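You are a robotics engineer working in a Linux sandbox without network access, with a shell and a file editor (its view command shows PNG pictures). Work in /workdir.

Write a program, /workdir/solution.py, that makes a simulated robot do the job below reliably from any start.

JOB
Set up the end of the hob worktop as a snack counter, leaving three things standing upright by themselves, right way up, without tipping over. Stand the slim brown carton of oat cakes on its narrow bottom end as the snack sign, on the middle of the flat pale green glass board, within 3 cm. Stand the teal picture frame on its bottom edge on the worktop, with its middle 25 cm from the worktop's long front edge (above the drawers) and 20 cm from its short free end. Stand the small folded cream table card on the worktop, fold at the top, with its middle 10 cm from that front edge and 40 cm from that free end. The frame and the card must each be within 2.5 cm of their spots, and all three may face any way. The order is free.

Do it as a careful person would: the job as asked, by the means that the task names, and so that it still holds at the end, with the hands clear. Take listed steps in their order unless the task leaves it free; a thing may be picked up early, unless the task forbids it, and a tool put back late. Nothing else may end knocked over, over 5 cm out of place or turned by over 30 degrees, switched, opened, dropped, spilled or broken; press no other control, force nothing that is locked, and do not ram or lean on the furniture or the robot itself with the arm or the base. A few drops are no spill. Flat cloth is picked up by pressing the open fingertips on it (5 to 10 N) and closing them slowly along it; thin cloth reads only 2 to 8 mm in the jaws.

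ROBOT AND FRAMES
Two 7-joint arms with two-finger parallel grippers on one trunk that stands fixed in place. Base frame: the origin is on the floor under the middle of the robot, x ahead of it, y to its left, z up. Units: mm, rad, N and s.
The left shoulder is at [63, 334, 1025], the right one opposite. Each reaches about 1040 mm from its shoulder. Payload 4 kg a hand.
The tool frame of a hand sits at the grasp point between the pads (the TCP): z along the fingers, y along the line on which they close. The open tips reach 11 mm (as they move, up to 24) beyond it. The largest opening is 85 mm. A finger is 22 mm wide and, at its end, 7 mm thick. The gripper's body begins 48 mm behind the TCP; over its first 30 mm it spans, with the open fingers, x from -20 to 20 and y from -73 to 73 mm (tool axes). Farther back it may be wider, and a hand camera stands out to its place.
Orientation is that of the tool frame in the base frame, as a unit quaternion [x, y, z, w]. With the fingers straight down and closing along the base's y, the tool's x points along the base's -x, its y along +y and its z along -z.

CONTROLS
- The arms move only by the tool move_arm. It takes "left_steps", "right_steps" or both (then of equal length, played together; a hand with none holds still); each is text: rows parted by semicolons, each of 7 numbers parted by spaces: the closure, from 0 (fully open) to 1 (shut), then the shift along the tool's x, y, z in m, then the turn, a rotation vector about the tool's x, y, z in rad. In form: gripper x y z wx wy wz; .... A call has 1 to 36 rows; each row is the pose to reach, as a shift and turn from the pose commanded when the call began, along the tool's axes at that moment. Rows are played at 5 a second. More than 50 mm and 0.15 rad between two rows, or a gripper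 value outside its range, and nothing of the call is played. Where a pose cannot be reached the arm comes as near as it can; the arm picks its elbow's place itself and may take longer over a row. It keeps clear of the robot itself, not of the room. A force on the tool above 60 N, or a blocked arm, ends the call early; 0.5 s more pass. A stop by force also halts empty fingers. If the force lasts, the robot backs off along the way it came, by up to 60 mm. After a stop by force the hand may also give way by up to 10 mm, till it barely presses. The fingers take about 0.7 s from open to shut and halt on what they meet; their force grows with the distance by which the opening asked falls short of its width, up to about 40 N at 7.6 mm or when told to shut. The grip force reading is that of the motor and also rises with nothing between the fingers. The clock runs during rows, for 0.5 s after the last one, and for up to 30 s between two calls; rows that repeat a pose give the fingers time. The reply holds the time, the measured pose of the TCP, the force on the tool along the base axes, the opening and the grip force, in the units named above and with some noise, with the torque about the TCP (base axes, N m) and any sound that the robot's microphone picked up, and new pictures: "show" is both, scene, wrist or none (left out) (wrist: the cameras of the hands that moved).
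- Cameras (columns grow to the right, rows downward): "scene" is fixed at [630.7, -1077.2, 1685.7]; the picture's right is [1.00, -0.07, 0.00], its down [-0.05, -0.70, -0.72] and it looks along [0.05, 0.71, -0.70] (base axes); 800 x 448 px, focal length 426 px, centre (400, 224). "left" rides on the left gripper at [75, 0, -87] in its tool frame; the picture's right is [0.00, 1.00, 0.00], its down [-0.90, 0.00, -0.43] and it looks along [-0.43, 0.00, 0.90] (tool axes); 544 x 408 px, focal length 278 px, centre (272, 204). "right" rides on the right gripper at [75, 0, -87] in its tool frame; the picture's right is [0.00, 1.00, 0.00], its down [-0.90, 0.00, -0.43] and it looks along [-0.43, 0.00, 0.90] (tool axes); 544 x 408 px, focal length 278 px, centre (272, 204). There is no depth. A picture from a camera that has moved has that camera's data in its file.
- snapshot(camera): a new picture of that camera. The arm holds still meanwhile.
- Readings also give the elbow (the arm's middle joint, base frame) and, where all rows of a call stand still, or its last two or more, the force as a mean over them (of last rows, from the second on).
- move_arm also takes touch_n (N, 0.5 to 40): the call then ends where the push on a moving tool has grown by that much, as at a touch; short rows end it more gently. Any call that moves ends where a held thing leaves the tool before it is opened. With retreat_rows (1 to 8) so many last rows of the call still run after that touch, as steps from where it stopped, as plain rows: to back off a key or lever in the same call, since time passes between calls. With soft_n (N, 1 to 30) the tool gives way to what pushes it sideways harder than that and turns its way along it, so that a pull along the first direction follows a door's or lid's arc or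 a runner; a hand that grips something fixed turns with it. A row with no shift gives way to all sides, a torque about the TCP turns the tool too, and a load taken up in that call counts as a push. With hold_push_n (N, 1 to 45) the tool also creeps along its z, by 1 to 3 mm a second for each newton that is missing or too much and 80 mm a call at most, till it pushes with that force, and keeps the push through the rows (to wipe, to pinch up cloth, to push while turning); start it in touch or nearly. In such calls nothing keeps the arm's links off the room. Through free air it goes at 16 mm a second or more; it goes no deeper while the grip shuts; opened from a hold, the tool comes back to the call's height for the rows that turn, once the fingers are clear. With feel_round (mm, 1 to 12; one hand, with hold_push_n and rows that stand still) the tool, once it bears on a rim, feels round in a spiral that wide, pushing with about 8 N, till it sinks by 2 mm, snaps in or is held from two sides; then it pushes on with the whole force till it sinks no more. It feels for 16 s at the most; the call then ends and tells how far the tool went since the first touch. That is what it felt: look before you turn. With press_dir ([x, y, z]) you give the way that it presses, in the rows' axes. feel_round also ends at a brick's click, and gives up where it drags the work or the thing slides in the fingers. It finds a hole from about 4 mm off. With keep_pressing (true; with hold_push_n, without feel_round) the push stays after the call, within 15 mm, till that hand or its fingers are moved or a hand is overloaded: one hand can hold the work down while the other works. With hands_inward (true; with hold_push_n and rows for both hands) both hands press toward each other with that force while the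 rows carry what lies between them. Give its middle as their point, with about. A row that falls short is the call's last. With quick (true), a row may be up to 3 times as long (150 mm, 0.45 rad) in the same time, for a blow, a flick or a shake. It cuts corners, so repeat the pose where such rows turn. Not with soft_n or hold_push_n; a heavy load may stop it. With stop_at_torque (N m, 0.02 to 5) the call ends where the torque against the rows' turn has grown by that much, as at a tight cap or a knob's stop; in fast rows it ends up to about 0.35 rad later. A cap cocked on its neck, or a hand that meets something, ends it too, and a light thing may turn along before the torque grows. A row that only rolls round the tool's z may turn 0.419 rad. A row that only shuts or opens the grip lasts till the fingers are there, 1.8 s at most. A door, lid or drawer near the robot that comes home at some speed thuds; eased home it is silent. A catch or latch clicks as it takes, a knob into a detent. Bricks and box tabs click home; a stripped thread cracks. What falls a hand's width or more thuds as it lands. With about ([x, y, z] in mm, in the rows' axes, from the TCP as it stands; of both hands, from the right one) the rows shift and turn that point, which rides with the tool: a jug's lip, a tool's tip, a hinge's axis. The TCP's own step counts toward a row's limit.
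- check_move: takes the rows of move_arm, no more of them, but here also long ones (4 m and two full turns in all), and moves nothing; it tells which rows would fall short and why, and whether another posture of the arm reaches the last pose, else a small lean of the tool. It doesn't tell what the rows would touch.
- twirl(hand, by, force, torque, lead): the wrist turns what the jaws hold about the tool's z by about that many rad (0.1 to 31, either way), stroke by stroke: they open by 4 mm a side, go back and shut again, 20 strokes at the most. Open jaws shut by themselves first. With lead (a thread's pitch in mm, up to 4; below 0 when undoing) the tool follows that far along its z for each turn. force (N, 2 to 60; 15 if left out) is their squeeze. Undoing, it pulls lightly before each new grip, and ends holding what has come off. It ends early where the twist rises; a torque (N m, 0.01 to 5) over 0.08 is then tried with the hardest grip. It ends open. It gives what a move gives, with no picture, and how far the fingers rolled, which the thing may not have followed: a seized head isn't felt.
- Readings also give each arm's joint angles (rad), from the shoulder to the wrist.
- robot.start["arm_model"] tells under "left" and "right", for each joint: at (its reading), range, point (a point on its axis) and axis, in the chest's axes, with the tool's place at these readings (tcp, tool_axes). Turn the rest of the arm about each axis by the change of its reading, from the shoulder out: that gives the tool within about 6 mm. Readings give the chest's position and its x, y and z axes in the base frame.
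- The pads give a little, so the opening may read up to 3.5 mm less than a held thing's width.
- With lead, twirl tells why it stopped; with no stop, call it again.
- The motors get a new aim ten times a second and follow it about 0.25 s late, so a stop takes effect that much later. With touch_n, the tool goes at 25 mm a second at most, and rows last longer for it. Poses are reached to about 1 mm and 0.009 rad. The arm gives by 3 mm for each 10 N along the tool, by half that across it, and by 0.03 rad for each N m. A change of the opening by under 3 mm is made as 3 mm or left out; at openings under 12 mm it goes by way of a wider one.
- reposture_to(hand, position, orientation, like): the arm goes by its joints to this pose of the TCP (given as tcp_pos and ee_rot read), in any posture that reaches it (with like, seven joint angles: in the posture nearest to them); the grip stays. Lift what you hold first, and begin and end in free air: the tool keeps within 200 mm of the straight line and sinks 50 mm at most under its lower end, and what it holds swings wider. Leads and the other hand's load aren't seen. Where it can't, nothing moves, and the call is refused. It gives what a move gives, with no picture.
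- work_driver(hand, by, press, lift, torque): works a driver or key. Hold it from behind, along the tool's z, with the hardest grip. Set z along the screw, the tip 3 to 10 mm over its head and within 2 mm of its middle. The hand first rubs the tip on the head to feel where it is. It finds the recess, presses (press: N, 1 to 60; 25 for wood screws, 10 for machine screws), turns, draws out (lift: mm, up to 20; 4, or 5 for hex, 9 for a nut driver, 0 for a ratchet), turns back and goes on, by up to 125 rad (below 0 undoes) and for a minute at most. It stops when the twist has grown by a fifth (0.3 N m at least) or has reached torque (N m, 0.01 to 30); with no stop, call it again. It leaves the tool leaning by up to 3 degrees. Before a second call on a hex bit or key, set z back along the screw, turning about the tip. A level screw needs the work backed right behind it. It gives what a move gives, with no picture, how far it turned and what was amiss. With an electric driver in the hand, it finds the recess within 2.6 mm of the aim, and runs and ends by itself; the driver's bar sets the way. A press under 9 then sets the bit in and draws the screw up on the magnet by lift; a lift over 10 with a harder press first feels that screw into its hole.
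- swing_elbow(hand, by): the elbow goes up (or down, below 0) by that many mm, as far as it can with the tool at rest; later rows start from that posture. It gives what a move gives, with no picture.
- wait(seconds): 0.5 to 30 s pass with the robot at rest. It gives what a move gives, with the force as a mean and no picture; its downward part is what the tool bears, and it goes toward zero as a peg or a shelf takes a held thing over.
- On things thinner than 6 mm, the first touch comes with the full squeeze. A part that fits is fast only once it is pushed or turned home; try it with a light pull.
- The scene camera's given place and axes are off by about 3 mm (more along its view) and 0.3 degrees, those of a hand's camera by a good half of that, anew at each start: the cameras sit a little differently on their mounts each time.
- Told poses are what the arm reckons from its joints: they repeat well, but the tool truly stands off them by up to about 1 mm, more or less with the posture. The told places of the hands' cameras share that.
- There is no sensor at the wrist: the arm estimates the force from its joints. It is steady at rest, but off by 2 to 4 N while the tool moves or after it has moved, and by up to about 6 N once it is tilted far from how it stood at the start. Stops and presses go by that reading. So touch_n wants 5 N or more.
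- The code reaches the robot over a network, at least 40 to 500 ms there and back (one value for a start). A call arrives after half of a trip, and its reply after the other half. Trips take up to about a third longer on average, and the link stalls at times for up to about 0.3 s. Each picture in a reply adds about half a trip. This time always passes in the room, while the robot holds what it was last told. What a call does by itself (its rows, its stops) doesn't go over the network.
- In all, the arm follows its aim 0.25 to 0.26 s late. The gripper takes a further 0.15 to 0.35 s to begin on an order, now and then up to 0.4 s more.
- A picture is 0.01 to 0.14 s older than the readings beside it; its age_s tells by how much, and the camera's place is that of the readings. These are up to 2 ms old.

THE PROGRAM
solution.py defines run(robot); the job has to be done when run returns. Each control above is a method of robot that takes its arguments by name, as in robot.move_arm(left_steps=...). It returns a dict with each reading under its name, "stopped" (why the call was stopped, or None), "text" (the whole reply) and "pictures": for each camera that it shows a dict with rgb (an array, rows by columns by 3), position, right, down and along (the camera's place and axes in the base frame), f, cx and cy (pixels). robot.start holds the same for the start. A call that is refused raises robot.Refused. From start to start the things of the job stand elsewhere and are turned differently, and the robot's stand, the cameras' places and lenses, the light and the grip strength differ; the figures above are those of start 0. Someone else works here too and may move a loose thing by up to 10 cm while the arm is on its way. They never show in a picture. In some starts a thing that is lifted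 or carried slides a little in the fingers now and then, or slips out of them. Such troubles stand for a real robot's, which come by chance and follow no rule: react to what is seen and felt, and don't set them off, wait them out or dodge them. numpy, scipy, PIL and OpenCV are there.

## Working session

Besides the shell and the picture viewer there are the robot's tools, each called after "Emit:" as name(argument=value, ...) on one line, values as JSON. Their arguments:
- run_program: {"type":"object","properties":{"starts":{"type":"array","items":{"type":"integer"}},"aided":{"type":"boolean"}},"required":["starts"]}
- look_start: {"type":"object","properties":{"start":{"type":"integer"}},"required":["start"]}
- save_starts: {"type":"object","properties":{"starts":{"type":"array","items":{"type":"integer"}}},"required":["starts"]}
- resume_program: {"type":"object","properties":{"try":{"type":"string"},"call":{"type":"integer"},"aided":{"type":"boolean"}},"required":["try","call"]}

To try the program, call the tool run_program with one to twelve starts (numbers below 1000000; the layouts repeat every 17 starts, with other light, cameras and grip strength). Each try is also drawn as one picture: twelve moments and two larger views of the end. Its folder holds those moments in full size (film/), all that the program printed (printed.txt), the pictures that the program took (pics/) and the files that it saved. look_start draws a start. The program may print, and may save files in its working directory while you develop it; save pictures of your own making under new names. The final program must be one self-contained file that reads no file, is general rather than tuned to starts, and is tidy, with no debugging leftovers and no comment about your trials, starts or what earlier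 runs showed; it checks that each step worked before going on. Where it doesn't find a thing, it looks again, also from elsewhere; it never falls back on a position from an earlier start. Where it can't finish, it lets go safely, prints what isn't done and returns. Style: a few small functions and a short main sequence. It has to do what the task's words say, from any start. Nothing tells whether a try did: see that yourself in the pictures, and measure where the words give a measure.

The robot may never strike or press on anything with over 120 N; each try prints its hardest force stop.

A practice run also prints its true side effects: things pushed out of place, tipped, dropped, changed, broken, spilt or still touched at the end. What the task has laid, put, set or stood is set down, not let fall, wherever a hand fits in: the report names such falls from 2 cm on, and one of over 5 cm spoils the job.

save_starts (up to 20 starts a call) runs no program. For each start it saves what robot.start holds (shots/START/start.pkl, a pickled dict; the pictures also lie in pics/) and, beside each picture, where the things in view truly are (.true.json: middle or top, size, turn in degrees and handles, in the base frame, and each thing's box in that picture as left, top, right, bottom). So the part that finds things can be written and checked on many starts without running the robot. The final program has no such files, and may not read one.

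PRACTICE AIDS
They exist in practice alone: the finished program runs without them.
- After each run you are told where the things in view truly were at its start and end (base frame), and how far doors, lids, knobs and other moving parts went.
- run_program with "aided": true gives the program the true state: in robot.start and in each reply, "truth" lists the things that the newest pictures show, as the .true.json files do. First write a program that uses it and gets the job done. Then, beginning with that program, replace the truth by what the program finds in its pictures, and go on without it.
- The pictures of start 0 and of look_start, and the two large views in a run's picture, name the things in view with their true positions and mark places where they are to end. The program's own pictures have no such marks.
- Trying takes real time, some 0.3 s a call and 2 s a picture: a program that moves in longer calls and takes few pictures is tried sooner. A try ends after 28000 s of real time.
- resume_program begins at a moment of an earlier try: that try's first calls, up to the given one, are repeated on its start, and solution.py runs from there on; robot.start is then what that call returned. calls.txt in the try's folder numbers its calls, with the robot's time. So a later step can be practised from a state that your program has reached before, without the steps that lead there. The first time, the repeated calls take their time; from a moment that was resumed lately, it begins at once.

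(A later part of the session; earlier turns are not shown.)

View /workdir/v/hands0.png

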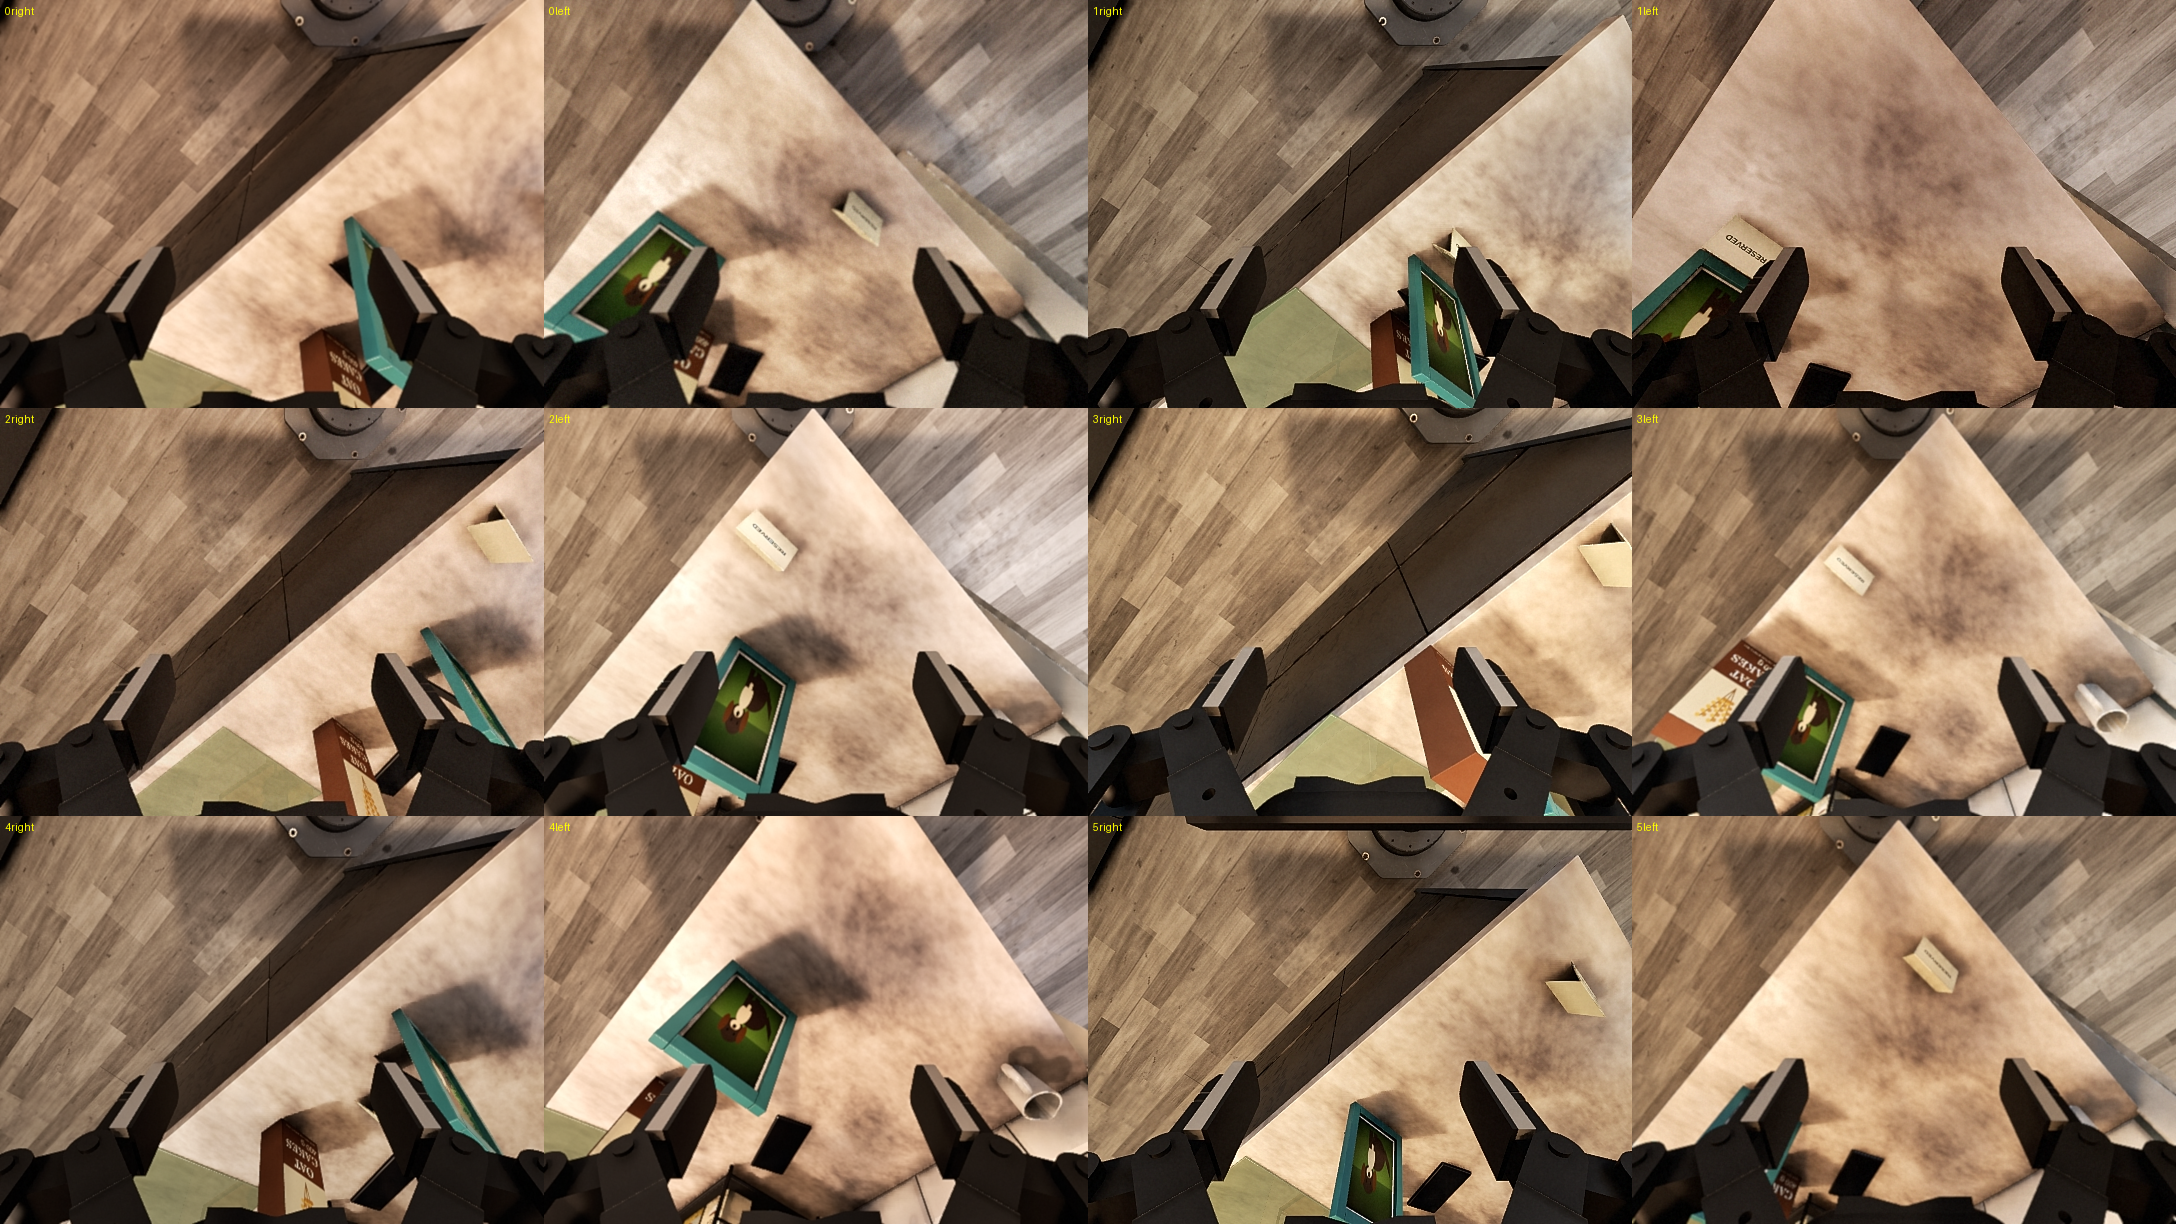

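Emit:
look_start(start=14)

```text
time: 0.0
left_tcp_pos: [365.5, 88.7, 1198.6]
left_ee_rot: [0.001, 1.0, 0.0, 0.0]
left_force: [0.0, 0.0, 0.0]
left_moment: [0.0, 0.0, 0.0]
left_grip_width: 85.2
left_gripper_force: 0.0
left_joint angles: [0.674, 0.199, 0.012, 1.145, -0.003, 1.799, 2.48]
left_elbow: [128.2, 282.2, 1437.1]
right_tcp_pos: [320.2, -197.9, 1227.4]
right_ee_rot: [0.0, 1.0, 0.0, 0.0]
right_force: [0.0, 0.0, 0.0]
right_moment: [0.0, 0.0, 0.0]
right_grip_width: 85.2
right_gripper_force: 0.0
right_joint angles: [0.852, -0.033, 0.368, 1.307, 0.014, 1.866, 2.662]
right_elbow: [56.9, -343.0, 1445.0]
chest position: [-0.0, 0.1, 1024.6]
chest axes: [[1.0, 0.0, 0.0], [0.0, 1.0, 0.0], [0.0, 0.0, 1.0]]
pictures: runs/002_start14/pics/000_scene.png, runs/002_start14/pics/000_right.png, runs/002_start14/pics/000_left.png
```

```bash
cd /workdir; python3 -c "
from PIL import Image
import pickle
s=pickle.load(open('shots/14/start.pkl','rb'))
im=Image.fromarray(s['pictures']['scene']['rgb']).crop((220,130,520,350)).resize((1500,1100),Image.LANCZOS); im.save('v/a.png')
"
```

```text
(no output)
```

View /workdir/v/a.png

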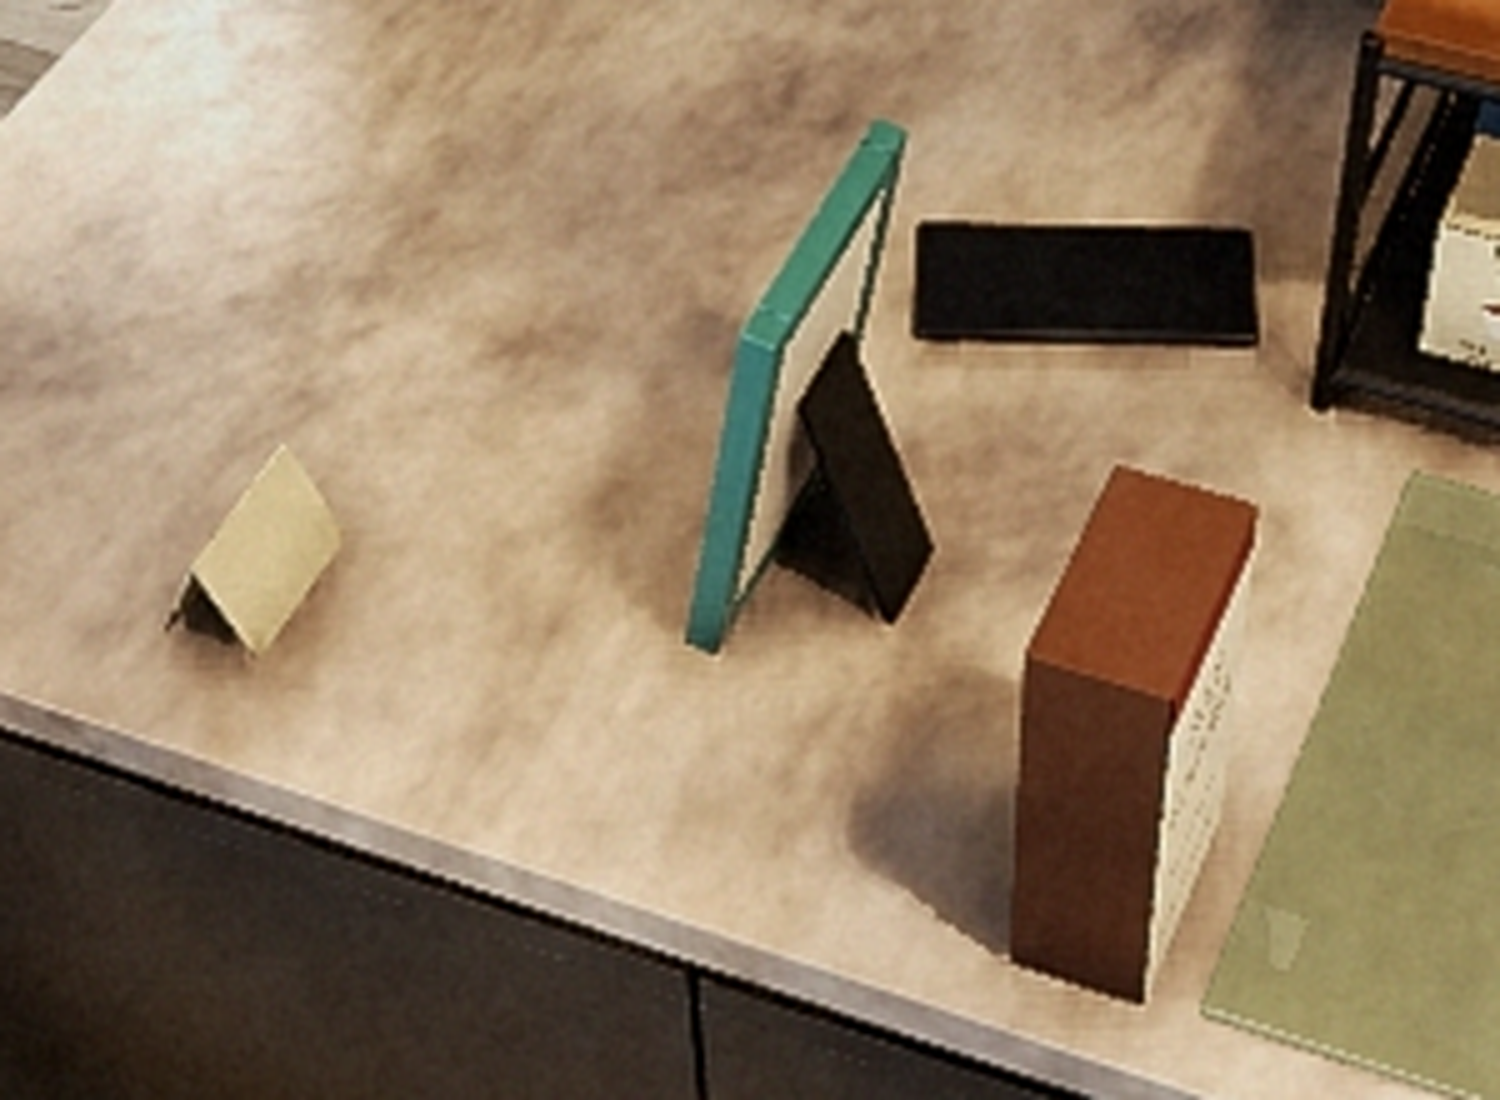

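View /workdir/runs/002_start14/pics/000_scene.png

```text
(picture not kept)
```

```bash
cd /workdir; mkdir -p dev; cat > dev/common.py <<'E'
import json,pickle,numpy as np
U=np.array([1,-1,0])/2**.5; V=np.array([1,1,0])/2**.5
def truth(i):
    d={}
    for c in ['scene','left','right']:
        for t in json.load(open(f'/workdir/shots/{i}/pics/000_{c}.true.json'))['things']: d[t['name']]=t
    return d
def start(i): return pickle.load(open(f'/workdir/shots/{i}/start.pkl','rb'))
def corner(d): return np.array(d['hob worktop end']['top'])-265*U-275*V
def ray(p,px):
    d=p['along']+p['right']*(px[0]-p['cx'])/p['f']+p['down']*(px[1]-p['cy'])/p['f']; return d/np.linalg.norm(d)
def tri(obs):
    A=np.zeros((3,3));b=np.zeros(3)
    for o,d in obs:
        M=np.eye(3)-np.outer(d,d);A+=M;b+=M@o
    x=np.linalg.solve(A,b)
    return x,[np.linalg.norm(np.cross(x-o,d)).round(1) for o,d in obs]
E
cd dev; python3 -c "
from common import *
for i in range(17):
    d=truth(i);c=corner(d)
    print(i,c.round(),*[(k[:5],int((d[k]['centre']-c)@U),int((d[k]['centre']-c)@V)) for k in ['table card','photo frame','oat cakes box','glass worktop saver','mobile phone','cocoa jug'] if k in d])
def T(name,lst):
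    obs=[]
    for i,px in lst:
        p=start(i)['pictures']['scene'];c=corner(truth(i));obs.append((p['position']-c,ray(p,px)))
    x,r=tri(obs);print(name,(x@U).round(),(x@V).round(),x[2].round(),r)
T('rack front-left foot',[(0,(472,195)),(14,(484,211)),(5,(478,212))])
T('rack top front-left',[(0,(484,136)),(14,(495,138)),(5,(489,136))])
T('rack front-right foot',[(0,(643,282)),(14,(721,273)),(5,(647,311))])
T('rack top front-right',[(0,(678,218)),(14,(760,203)),(5,(683,239))])
T('kettle knob',[(0,(648,51)),(14,(692,8)),(5,(646,69))])
T('shelf corner',[(5,(627,50)),(7,(666,73)),(10,(660,122))])
T('shelf left corner',[(3,(297,195)),(9,(378,294))])
T('corner',[(14,(150,245)),(5,(237,166)),(0,(248,168))])
"

```

```text
0 [219.   7. 910.] ('table', 93, 277) ('photo', 326, 130) ('oat c', 473, 240) ('glass', 849, 126) ('cocoa', 99, 519)
1 [254.  43. 910.] ('table', 313, 125) ('photo', 400, 147) ('oat c', 495, 191) ('glass', 741, 116) ('cocoa', 100, 518)
2 [219.  78. 910.] ('table', 141, 62) ('photo', 313, 182) ('oat c', 528, 207) ('glass', 839, 175)
3 [219.  78. 910.] ('table', 238, 54) ('photo', 464, 168) ('oat c', 491, 47) ('glass', 820, 147)
4 [219.  78. 910.] ('table', 397, 202) ('photo', 310, 142) ('oat c', 550, 154) ('glass', 881, 137)
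5 [219.  78. 910.] ('table', 88, 153) ('photo', 489, 142) ('oat c', 610, 252) ('glass', 892, 156)
6 [219.  78. 910.] ('table', 47, 153) ('photo', 390, 180) ('oat c', 537, 132) ('glass', 839, 175)
7 [219.   7. 910.] ('table', 281, 86) ('photo', 471, 142) ('oat c', 593, 210) ('glass', 861, 159)
8 [219.  78. 910.] ('table', 194, 49) ('photo', 390, 120) ('oat c', 532, 43) ('glass', 839, 175) ('cocoa', 100, 518)
9 [219.   7. 910.] ('table', 117, 83) ('photo', 450, 137) ('oat c', 594, 170) ('glass', 883, 157) ('cocoa', 99, 519)
10 [219.  78. 910.] ('table', 293, 103) ('photo', 400, 178) ('oat c', 571, 224) ('glass', 839, 175) ('cocoa', 100, 518)
11 [219.  78. 910.] ('table', 269, 119) ('photo', 462, 180) ('oat c', 617, 127) ('glass', 839, 175)
12 [219.  78. 910.] ('table', 83, 258) ('photo', 433, 180) ('oat c', 530, 198) ('glass', 839, 175) ('mobil', 499, 369) ('cocoa', 100, 518)
13 [219.  78. 910.] ('table', 296, 163) ('photo', 478, 151) ('oat c', 552, 137) ('glass', 844, 127) ('cocoa', 100, 518)
14 [254. 113. 910.] ('table', 252, 90) ('photo', 458, 184) ('oat c', 616, 76) ('glass', 839, 175)
15 [219.  78. 910.] ('table', 312, 168) ('photo', 493, 175) ('oat c', 634, 202) ('glass', 898, 127)
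16 [254. 113. 910.] ('table', 243, 114) ('photo', 335, 176) ('oat c', 462, 253) ('glass', 815, 137) ('cocoa', 100, 520)
rack front-left foot 620.0 316.0 21.0 [np.float64(7.3), np.float64(2.1), np.float64(7.4)]
rack top front-left 625.0 315.0 221.0 [np.float64(10.7), np.float64(9.8), np.float64(13.5)]
rack front-right foot 1074.0 328.0 12.0 [np.float64(7.0), np.float64(4.9), np.float64(8.9)]
rack top front-right 1074.0 359.0 182.0 [np.float64(5.6), np.float64(7.7), np.float64(3.5)]
kettle knob 876.0 459.0 438.0 [np.float64(4.8), np.float64(2.5), np.float64(2.4)]
shelf corner 1007.0 130.0 628.0 [np.float64(30.3), np.float64(38.0), np.float64(24.3)]
shelf left corner 10.0 436.0 488.0 [np.float64(4.5), np.float64(4.5)]
corner 56.0 -15.0 29.0 [np.float64(0.2), np.float64(10.6), np.float64(10.7)]
```

```bash
cd /workdir/dev; cat >> common.py <<'E'
import cv2
def proj(p,X):
    d=np.atleast_2d(X)-p['position'];z=d@p['along']
    return np.stack([p['cx']+p['f']*(d@p['right'])/z,p['cy']+p['f']*(d@p['down'])/z],-1)
def boxedges(t):
    a=np.radians(t['yaw']);R=np.array([[np.cos(a),-np.sin(a),0],[np.sin(a),np.cos(a),0],[0,0,1]])
    C=np.array([[i,j,k] for i in(-.5,.5) for j in(-.5,.5) for k in(-.5,.5)])*t['size']@R.T+t['centre']
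    return [(C[a],C[b]) for a in range(8) for b in range(a) if bin(a^b).count('1')==1]
def draw(p,edges,S=2,col=(0,255,255),im=None):
    if im is None: im=cv2.resize(p['rgb'],None,fx=S,fy=S,interpolation=cv2.INTER_CUBIC)
    for a,b in edges:
        P=np.linspace(a,b,12);P=P[(P-p['position'])@p['along']>30]
        if len(P)<2: continue
        q=((proj(p,P))*S-.5)*16
        cv2.polylines(im,[np.clip(q,-1e6,1e6).astype(np.int32)],False,col,1,cv2.LINE_AA,4)
    return im
def save(n,im): cv2.imwrite(f'/workdir/v/{n}.png',im[...,::-1])
E
python3 -c "
from common import *
ims=[]
for i in (14,0):
    d=truth(i);c=corner(d);p=start(i)['pictures']['scene']
    E=[(c,c+1200*U),(c,c+600*V)]
    for k in ['table card','photo frame','oat cakes box','glass worktop saver']: E+=boxedges(d[k])
    ims.append(draw(p,E))
save('a',np.vstack(ims))
"
```

```text
(no output)
```

View /workdir/v/a.png

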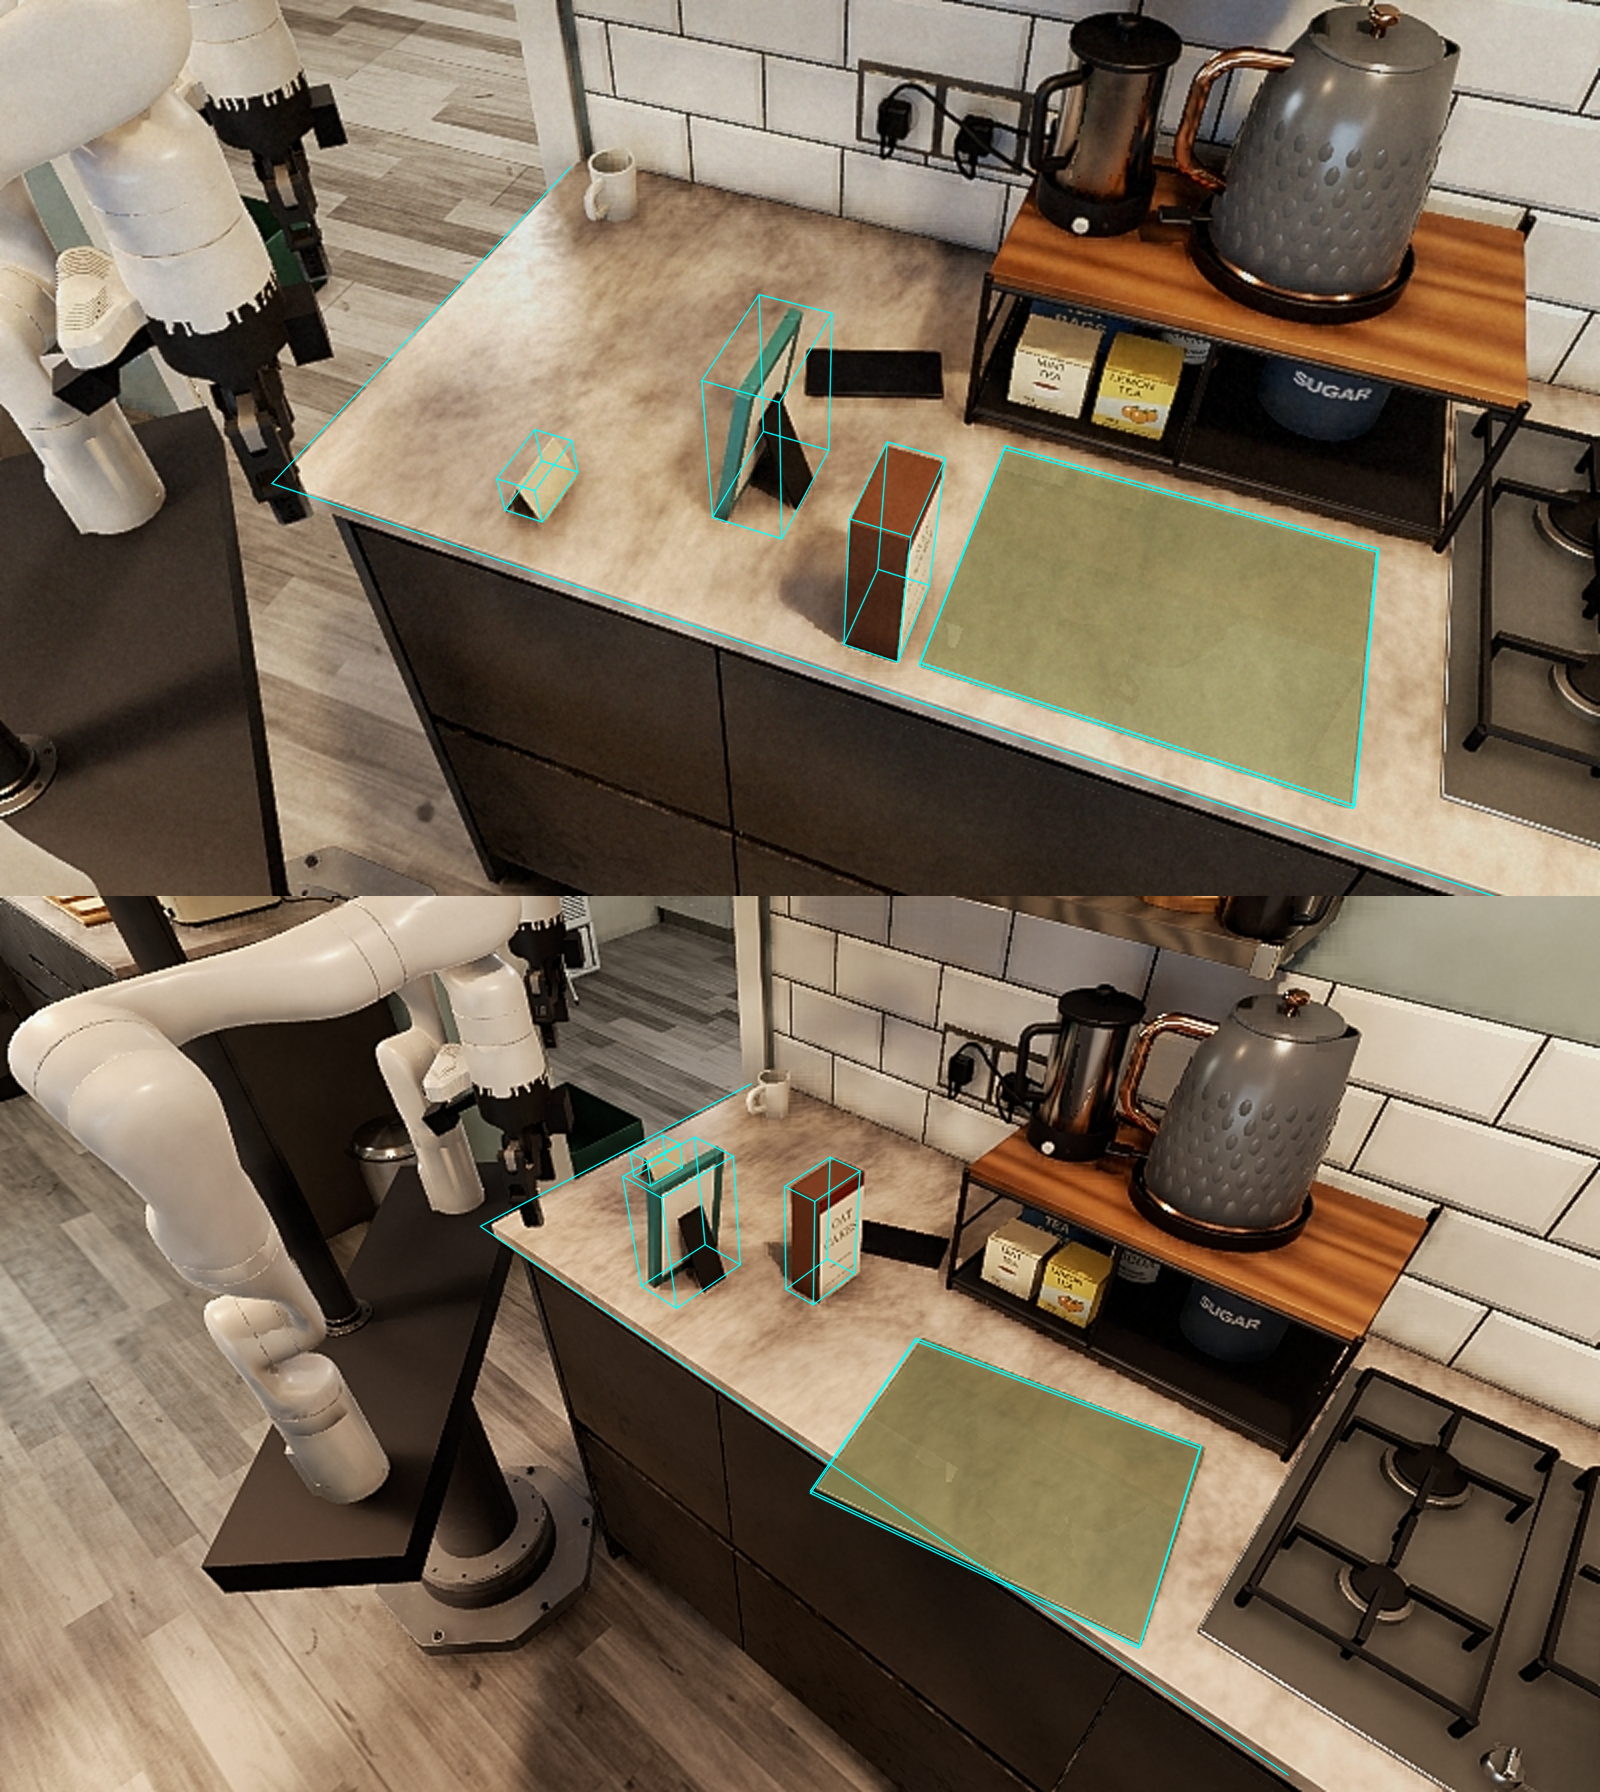

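```bash
cd /workdir; cat > dev/mlib.py <<'E'
import numpy as np, pickle
from scipy.spatial.transform import Rotation as Rot
Z=np.array([0,0,1.])
def heading(a): return np.array([np.cos(a),np.sin(a),0])
def tool_axes(az,tilt,lean=0):
    """fingers down, tilted by tilt toward azimuth az, camera on the under side; lean rolls about the heading"""
    R=Rot.from_rotvec(Z*az)*Rot.from_rotvec([lean,0,0])*Rot.from_rotvec([0,-tilt,0])*Rot.from_quat([0,1,0,0])
    return R
class Arm:
    def __init__(s,robot,name,log):
        s.r=robot;s.n=name;s.log=log;s.close=0.
    @property
    def pos(s): return np.array(s.log['last'][s.n+'_tcp_pos'])
    @property
    def rot(s): return Rot.from_quat(s.log['last'][s.n+'_ee_rot'])
    def rows(s,wps,step=40,turn=.12,close=None):
        p0,R0=s.pos,s.rot;p,R=p0,R0;out=[]
        if close is not None: s.close=close
        for q,Q in wps:
            w=(R.inv()*Q).as_rotvec();n=int(max(1,np.ceil(np.linalg.norm(q-p)/step),np.ceil(np.linalg.norm(w)/turn)))
            for k in range(1,n+1):
                out.append([s.close,*(R0.inv().apply(p+(q-p)*k/n-p0)/1000),*(R0.inv()*R*Rot.from_rotvec(w*k/n)).as_rotvec()])
            p,R=q,Q
        return out
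    def play(s,rows,**kw):
        r=s.r.move_arm(**{s.n+'_steps':txt(rows)},**kw);s.log['last']={**s.log['last'],**r};return r
    def go(s,p,R=None,step=40,turn=.12,close=None,**kw):
        R=s.rot if R is None else R
        p=np.array(p,float)
        while True:
            rows=s.rows([(p,R)],step,turn,close)
            if len(rows)<=35: return s.play(rows+rows[-1:],**kw)
            r=s.play(rows[:35])
            if r['stopped']: return r
    def grip(s,c,n=5,**kw):
        s.close=c;return s.play([[c,0,0,0,0,0,0]]*n,**kw)
def txt(rows): return '; '.join(' '.join('%.5f'%x for x in r) for r in rows)
def brief(r,n): 
    return f"t={r['time']} pos={r[n+'_tcp_pos']} F={r[n+'_force']} M={r[n+'_moment']} w={r[n+'_grip_width']} gf={r[n+'_gripper_force']} q={r[n+'_joint angles']} stop={r['stopped']}"
E
cat > solution.py <<'E'
import sys,os
sys.path.insert(0,'/workdir/dev')
from mlib import *
def run(robot):
    print(os.getcwd(),os.listdir('.'))
    log={'last':robot.start};L=Arm(robot,'left',log);R=Arm(robot,'right',log)
    print(robot.start.get('truth'))
    r=L.go([400,120,1290],tool_axes(0,-.1),show='wrist');print(r['text']);print(r.keys())
    r=L.grip(1,show='wrist');print(r['text'])
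    rows=R.rows([(np.array([520,-330,1260]),tool_axes(np.pi/4,.25))])
    c=robot.check_move(right_steps=txt(rows));print(c)
    c=robot.check_move(right_steps=txt(R.rows([(np.array([950,-430,1060]),tool_axes(0,.25))],step=100)));print(c)
    r=R.go([520,-330,1260],tool_axes(np.pi/4,.25),show='both');print(brief(r,'right'))
    r=R.go([720,-520,1260],tool_axes(np.pi/5,.45),show='wrist',close=1);print(brief(r,'right'))
    r=robot.snapshot(camera='left');print(r.keys(),r['text'])
E
```

```text
(no output)
```

Emit:
run_program(starts=[13], aided=true)

```text
start 13: the program ran to its end; ended at 11 s after 7 calls; force stops 0; side effects: none; picture: runs/003_start13/film.png
truly, at the start (base frame, mm): oat cakes box middle [707.0, -216.0, 995.0], turned -135.0 degrees; glass worktop saver middle [906.0, -429.0, 912.0], turned 41.0 degrees; photo frame middle [665.0, -153.0, 1000.0], turned -135.0 degrees; hob worktop end top [601.0, 85.0, 910.0], turned -45.0 degrees; table card middle [544.0, -16.0, 933.0], turned -135.0 degrees; cocoa jug middle [657.0, 374.0, 945.0], turned -135.0 degrees
truly, at the end (base frame, mm): oat cakes box middle [707.0, -216.0, 995.0], turned -135.0 degrees; glass worktop saver middle [906.0, -429.0, 912.0], turned 41.0 degrees; photo frame middle [665.0, -153.0, 1000.0], turned -135.0 degrees; hob worktop end top [601.0, 85.0, 910.0], turned -45.0 degrees; table card middle [544.0, -16.0, 933.0], turned -135.0 degrees
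t by 9.0 mm and 0.035 rad; another posture of the arm reaches the last pose)', 'right hand would fall short': 'row 6, 7 (row 6: joint 6, 7 at its end (1 is at the shoulder); short by 9.0 mm and 0.035 rad; another posture of the arm reaches the last pose)', 'truth': [{'name': 'oat cakes box', 'centre': [707.0, -216.0, 995.0], 'size': [90.0, 50.0, 170.0], 'yaw': -135.0, 'tilt': 0, 'foot_top_z': [910.0, 1080.0]}, {'name': 'glass worktop saver', 'centre': [906.0, -429.0, 912.0], 'size': [280.0, 360.0, 5.0], 'yaw': 41.0, 'tilt': 0, 'foot_top_z': [910.0, 915.0]}, {'name': 'photo frame', 'centre': [665.0, -153.0, 1000.0], 'size': [125.0, 72.0, 180.0], 'yaw': -135.0, 'tilt': 0, 'foot_top_z': [910.0, 1090.0]}, {'name': 'hob worktop end', 'top': [601.0, 85.0, 910.0], 'size': [470.0, 490.0], 'yaw': -45.0}, {'name': 'table card', 'centre': [544.0, -16.0, 933.0], 'size': [70.0, 41.0, 45.0], 'yaw': -135.0, 'tilt': 0, 'foot_top_z': [910.0, 955.0], 'handles': [[544.0, -16.0, 948.0]]}], 'pictures': {}}
{'stopped': None, 'text': 'right hand would fall short: row 5, 6, 7 (row 5: joint 7 at its end (1 is at the shoulder); short by 46.0 mm and 0.017 rad; no clear posture reaches the last pose from here)', 'right hand would fall short': 'row 5, 6, 7 (row 5: joint 7 at its end (1 is at the shoulder); short by 46.0 mm and 0.017 rad; no clear posture reaches the last pose from here)', 'truth': [{'name': 'oat cakes box', 'centre': [707.0, -216.0, 995.0], 'size': [90.0, 50.0, 170.0], 'yaw': -135.0, 'tilt': 0, 'foot_top_z': [910.0, 1080.0]}, {'name': 'glass worktop saver', 'centre': [906.0, -429.0, 912.0], 'size': [280.0, 360.0, 5.0], 'yaw': 41.0, 'tilt': 0, 'foot_top_z': [910.0, 915.0]}, {'name': 'photo frame', 'centre': [665.0, -153.0, 1000.0], 'size': [125.0, 72.0, 180.0], 'yaw': -135.0, 'tilt':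 0, 'foot_top_z': [910.0, 1090.0]}, {'name': 'hob worktop end', 'top': [601.0, 85.0, 910.0], 'size': [470.0, 490.0], 'yaw': -45.0}, {'name': 'table card', 'centre': [544.0, -16.0, 933.0], 'size': [70.0, 41.0, 45.0], 'yaw': -135.0, 'tilt': 0, 'foot_top_z': [910.0, 955.0], 'handles': [[544.0, -16.0, 948.0]]}], 'pictures': {}}
t=8.8 pos=[485.7, -305.9, 1249.0] F=[-0.1, -0.3, 0.1] M=[0.09, -0.21, 0.11] w=85.2 gf=0.1 q=[2.377, -0.71, 1.124, 1.016, 0.867, 2.053, 3.065] stop=None
t=10.6 pos=[491.1, -311.9, 1248.5] F=[-1.2, -0.9, 1.0] M=[0.21, -0.13, -0.08] w=0.0 gf=25.6 q=[2.368, -0.73, 1.094, 1.025, 0.901, 2.049, 3.058] stop=None
dict_keys(['stopped', 'text', 'taken', 'truth', 'pictures']) taken
```

```bash
cd /workdir/runs/003_start13; ls . pics; cat calls.txt | cut -c1-200; cut -c1-400 printed.txt | head -40; cat pics/001*.json; python3 -c "
import cv2,glob,numpy as np
f=sorted(glob.glob('pics/*left.png')+glob.glob('pics/*right.png'));print(f)
im=[cv2.imread(x) for x in f if '000' not in x]
while len(im)%3: im.append(im[0]*0)
cv2.imwrite('/workdir/v/a.png',np.vstack([np.hstack(im[i:i+3]) for i in range(0,len(im),3)]))"
```

```text
.:
calls.txt
film
film.png
pics
printed.txt
solution.py

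pics:
000_left.json
000_left.png
000_right.json
000_right.png
000_scene.json
000_scene.png
001_left.json
001_left.png
002_left.json
002_left.png
005_right.json
005_right.png
005_scene.json
005_scene.png
006_right.json
006_right.png
007_left.json
007_left.png
1 1.6 s move_arm
2 4.1 s move_arm
3 4.2 s check_move
4 4.3 s check_move
5 8.8 s move_arm
6 10.6 s move_arm
7 10.7 s snapshot
/workdir/runs/003_start13 ['.link', 'solution.py', 'printed.txt', 'pics']
[{'name': 'oat cakes box', 'centre': [707.0, -216.0, 995.0], 'size': [90.0, 50.0, 170.0], 'yaw': -135.0, 'tilt': 0, 'foot_top_z': [910.0, 1080.0]}, {'name': 'glass worktop saver', 'centre': [906.0, -429.0, 912.0], 'size': [280.0, 360.0, 5.0], 'yaw': 41.0, 'tilt': 0, 'foot_top_z': [910.0, 915.0]}, {'name': 'photo frame', 'centre': [665.0, -153.0, 1000.0], 'size': [125.0, 72.0, 180.0], 'yaw': -135.0
time: 1.6
left_tcp_pos: [412.6, 116.0, 1242.0]
left_ee_rot: [-0.001, 0.999, -0.003, -0.032]
left_force: [-1.9, 1.1, 2.7]
left_moment: [-0.12, -0.33, 0.19]
left_grip_width: 85.2
left_gripper_force: 0.0
left_joint angles: [0.401, 0.358, -0.222, 0.791, 0.04, 2.051, 2.546]
left_elbow: [196.1, 278.0, 1418.9]
left hand out of reach, approached as far as the arm can: row 4 (row 4: joint 6 at its end (1 is at the shoulder); short by 14.0 mm and 0.017 rad)
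right_tcp_pos: [321.6, -194.6, 1204.5]
right_ee_rot: [-0.001, 1.0, -0.001, -0.001]
right_force: [0.2, -0.2, -0.2]
right_moment: [0.01, 0.06, 0.08]
right_grip_width: 85.2
right_gripper_force: 0.0
right_joint angles: [0.833, -0.038, 0.34, 1.388, 0.014, 1.794, 2.653]
right_elbow: [54.9, -343.9, 1445.0]
left joints allow a turn about the tool's z of: [0.524, -5.76]
chest position: [-0.0, 0.1, 1024.7]
chest axes: [[1.0, 0.0, 0.0], [0.0, 1.0, 0.0], [0.0, 0.0, 1.0]]
dict_keys(['stopped', 'text', 'time', 'left_tcp_pos', 'left_ee_rot', 'left_force', 'left_moment', 'left_grip_width', 'left_gripper_force', 'left_joint angles', 'left_elbow', 'left hand out of reach, approached as far as the arm can', 'right_tcp_pos', 'right_ee_rot', 'right_force', 'right_moment', 'right_grip_width', 'right_gripper_force', 'right_joint angles', 'right_elbow', "left joints allow a t
time: 4.1
left_tcp_pos: [412.6, 116.0, 1242.4]
left_ee_rot: [-0.001, 0.999, -0.002, -0.033]
left_force: [-1.5, 0.7, 2.7]
left_mean force: [-1.52, 0.74, 2.68]
left_moment: [-0.08, -0.29, 0.17]
left_grip_width: 0.0
left_gripper_force: 25.9
left_joint angles: [0.401, 0.36, -0.223, 0.787, 0.042, 2.056, 2.546]
left_elbow: [196.8, 278.0, 1418.8]
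right_tcp_pos: [321.6, -194.7, 1204.5]
right_ee_rot: [-0.001, 1.0, -0.001, -0.001]
right_force: [0.3, -0.2, -0.2]
right_mean force: [0.28, -0.23, -0.22]
right_moment: [0.01, 0.07, 0.09]
right_grip_width: 85.2
{"position": [342.9, 116.3, 1334.4], "right": [-0.002, 1.0, -0.006], "down": [0.9287, 0.0041, 0.3709], "along": [0.371, -0.0048, -0.9287], "f": 278.2, "cx": 272.0, "cy": 204.0, "age_s": 0.042}['pics/000_left.png', 'pics/000_right.png', 'pics/001_left.png', 'pics/002_left.png', 'pics/005_right.png', 'pics/006_right.png', 'pics/007_left.png']
```

View /workdir/v/a.png

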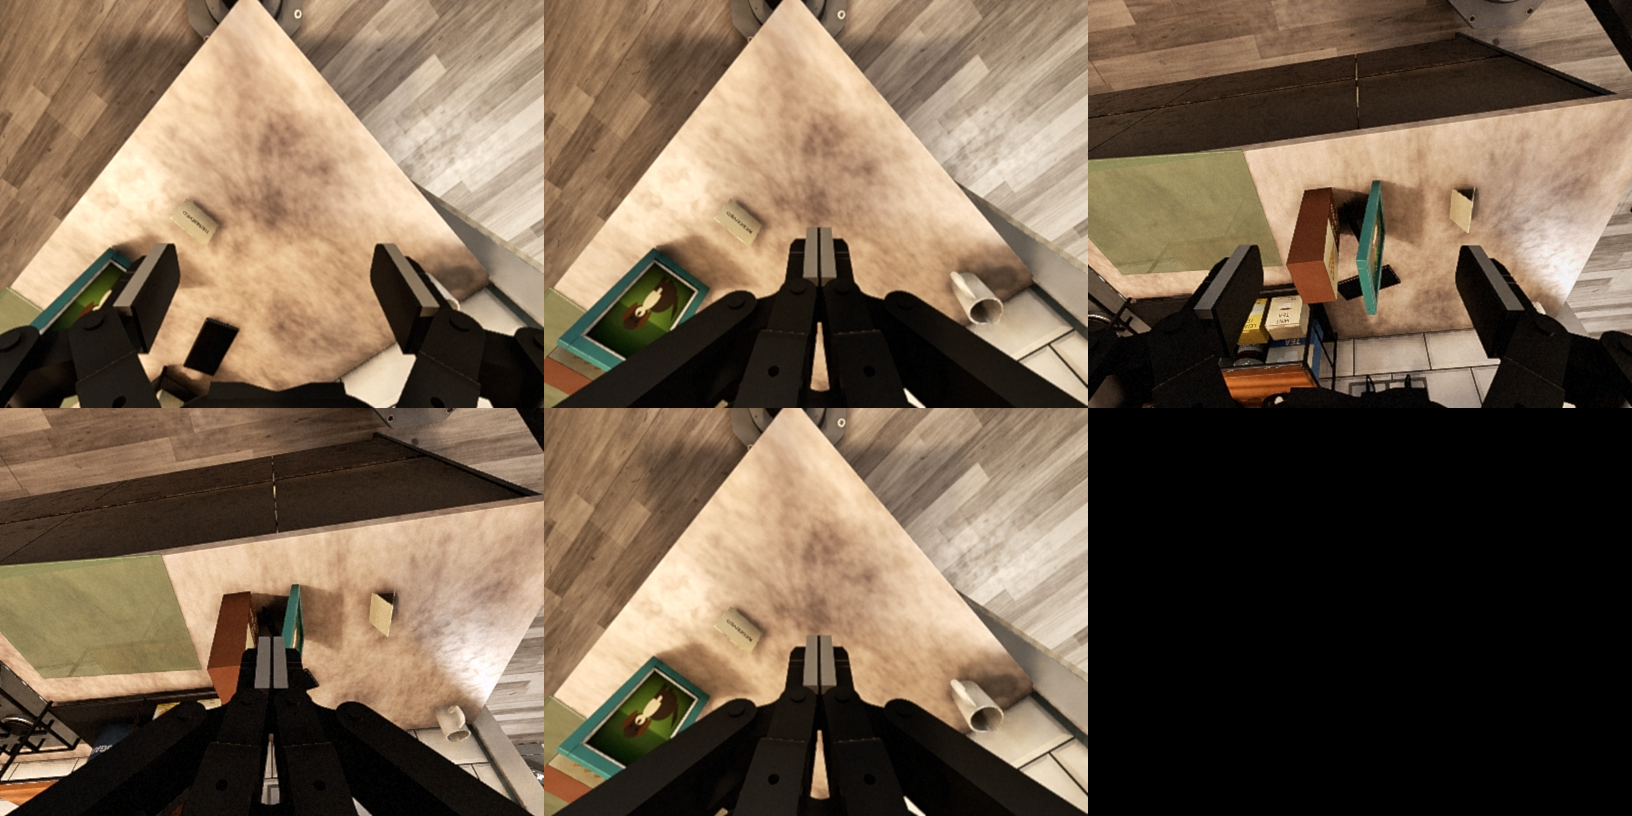

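```bash
cd /workdir; cat >> dev/mlib.py <<'E'
def top_axes(az,tilt,lean=0):
    return tool_axes(az,tilt,lean)*Rot.from_rotvec([0,0,np.pi])
U=np.array([1,-1,0])/2**.5; V=np.array([1,1,0])/2**.5
def tdict(r): return {t['name']:t for t in r['truth']}
def tb(r,n):
    t=tdict(r).get(n); return None if t is None else (t['centre'],t['yaw'],t['tilt'],t['foot_top_z'],t['size'])
E
cat > solution.py <<'E'
import sys,os
sys.path.insert(0,'/workdir/dev')
from mlib import *
rad=np.radians
def run(robot):
    log={'last':robot.start};L=Arm(robot,'left',log);R=Arm(robot,'right',log)
    T=tdict(robot.start);c=np.array(T['hob worktop end']['top'])-265*U-275*V
    W=lambda u,v,h:c+u*U+v*V+h*Z
    def roll(A,p,Q):
        mid=A.rot*Rot.from_rotvec([0,0,-np.pi/2])
        r=A.go((A.pos+p)/2,mid);r=A.go(p,Q,show='wrist');print(brief(r,A.n),r[A.n+'_elbow'],[k for k in r if 'reach' in k]);return r
    r=roll(L,W(-20,200,320),top_axes(rad(-45),rad(55)))
    r=roll(R,W(500,-120,320),top_axes(rad(45),rad(52)))
    T=tdict(robot.snapshot(camera='scene'));T.update(tdict(r))
    def P(tag,r,n): print(tag,brief(r,'right'),tb(r,n),[k for k in r if 'reach' in k or 'sound' in k])
    def move(n,goal,tilt,lean,s,side,h,opening,squeeze,az2,extra=0):
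        t=T[n];az=rad(t['yaw']+180);o=np.array([*t['centre'][:2],910.])
        def pose(o,az): return o+heading(az)*s+heading(az-np.pi/2)*side+h*Z,top_axes(az,tilt,lean)
        p,Q=pose(o,az);z=Q.apply(Z)
        r=R.go(p-z*70+Z*(120 if h<100 else 40),Q,close=0);
        r=R.go(p-z*70,Q,show='wrist');P('pre',r,n)
        r=R.grip(1-opening/85,3)
        r=R.go(p,Q,step=15,show='wrist');P('at',r,n)
        for w in squeeze:
            r=R.grip(1-w/85,4,show='none');P('grip %g'%w,r,n)
        r=R.go(p+Z*20,Q,step=10,show='both');P('lift',r,n)
        p2,Q2=pose(goal,az2)
        r=R.go(p2+Z*20,Q2,step=20,turn=.06,show='both');P('carry',r,n)
        r=R.go(p2-Z*extra,Q2,step=2,touch_n=5,show='wrist');P('down',r,n)
        r=R.grip(1-opening/85,5,show='wrist');P('open',r,n)
        r=R.go(R.pos-Q2.apply(Z)*70,Q2,step=15,show='both');P('back',r,n)
        R.go(R.pos+Z*(120 if h<100 else 40),Q2)
    b=np.array([*T['glass worktop saver']['centre'][:2],915.])
    move('oat cakes box',b,rad(60),0,-9,0,154,75,[53,48],rad(10),6)
    move('photo frame',W(200,250,0),rad(35),rad(9),-3,-3,160,45,[19,11],rad(45),6)
    move('table card',W(400,100,0),rad(10),0,0,0,48,45,[24,18,12,6,0],rad(45),0)
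E
```

```text
(no output)
```

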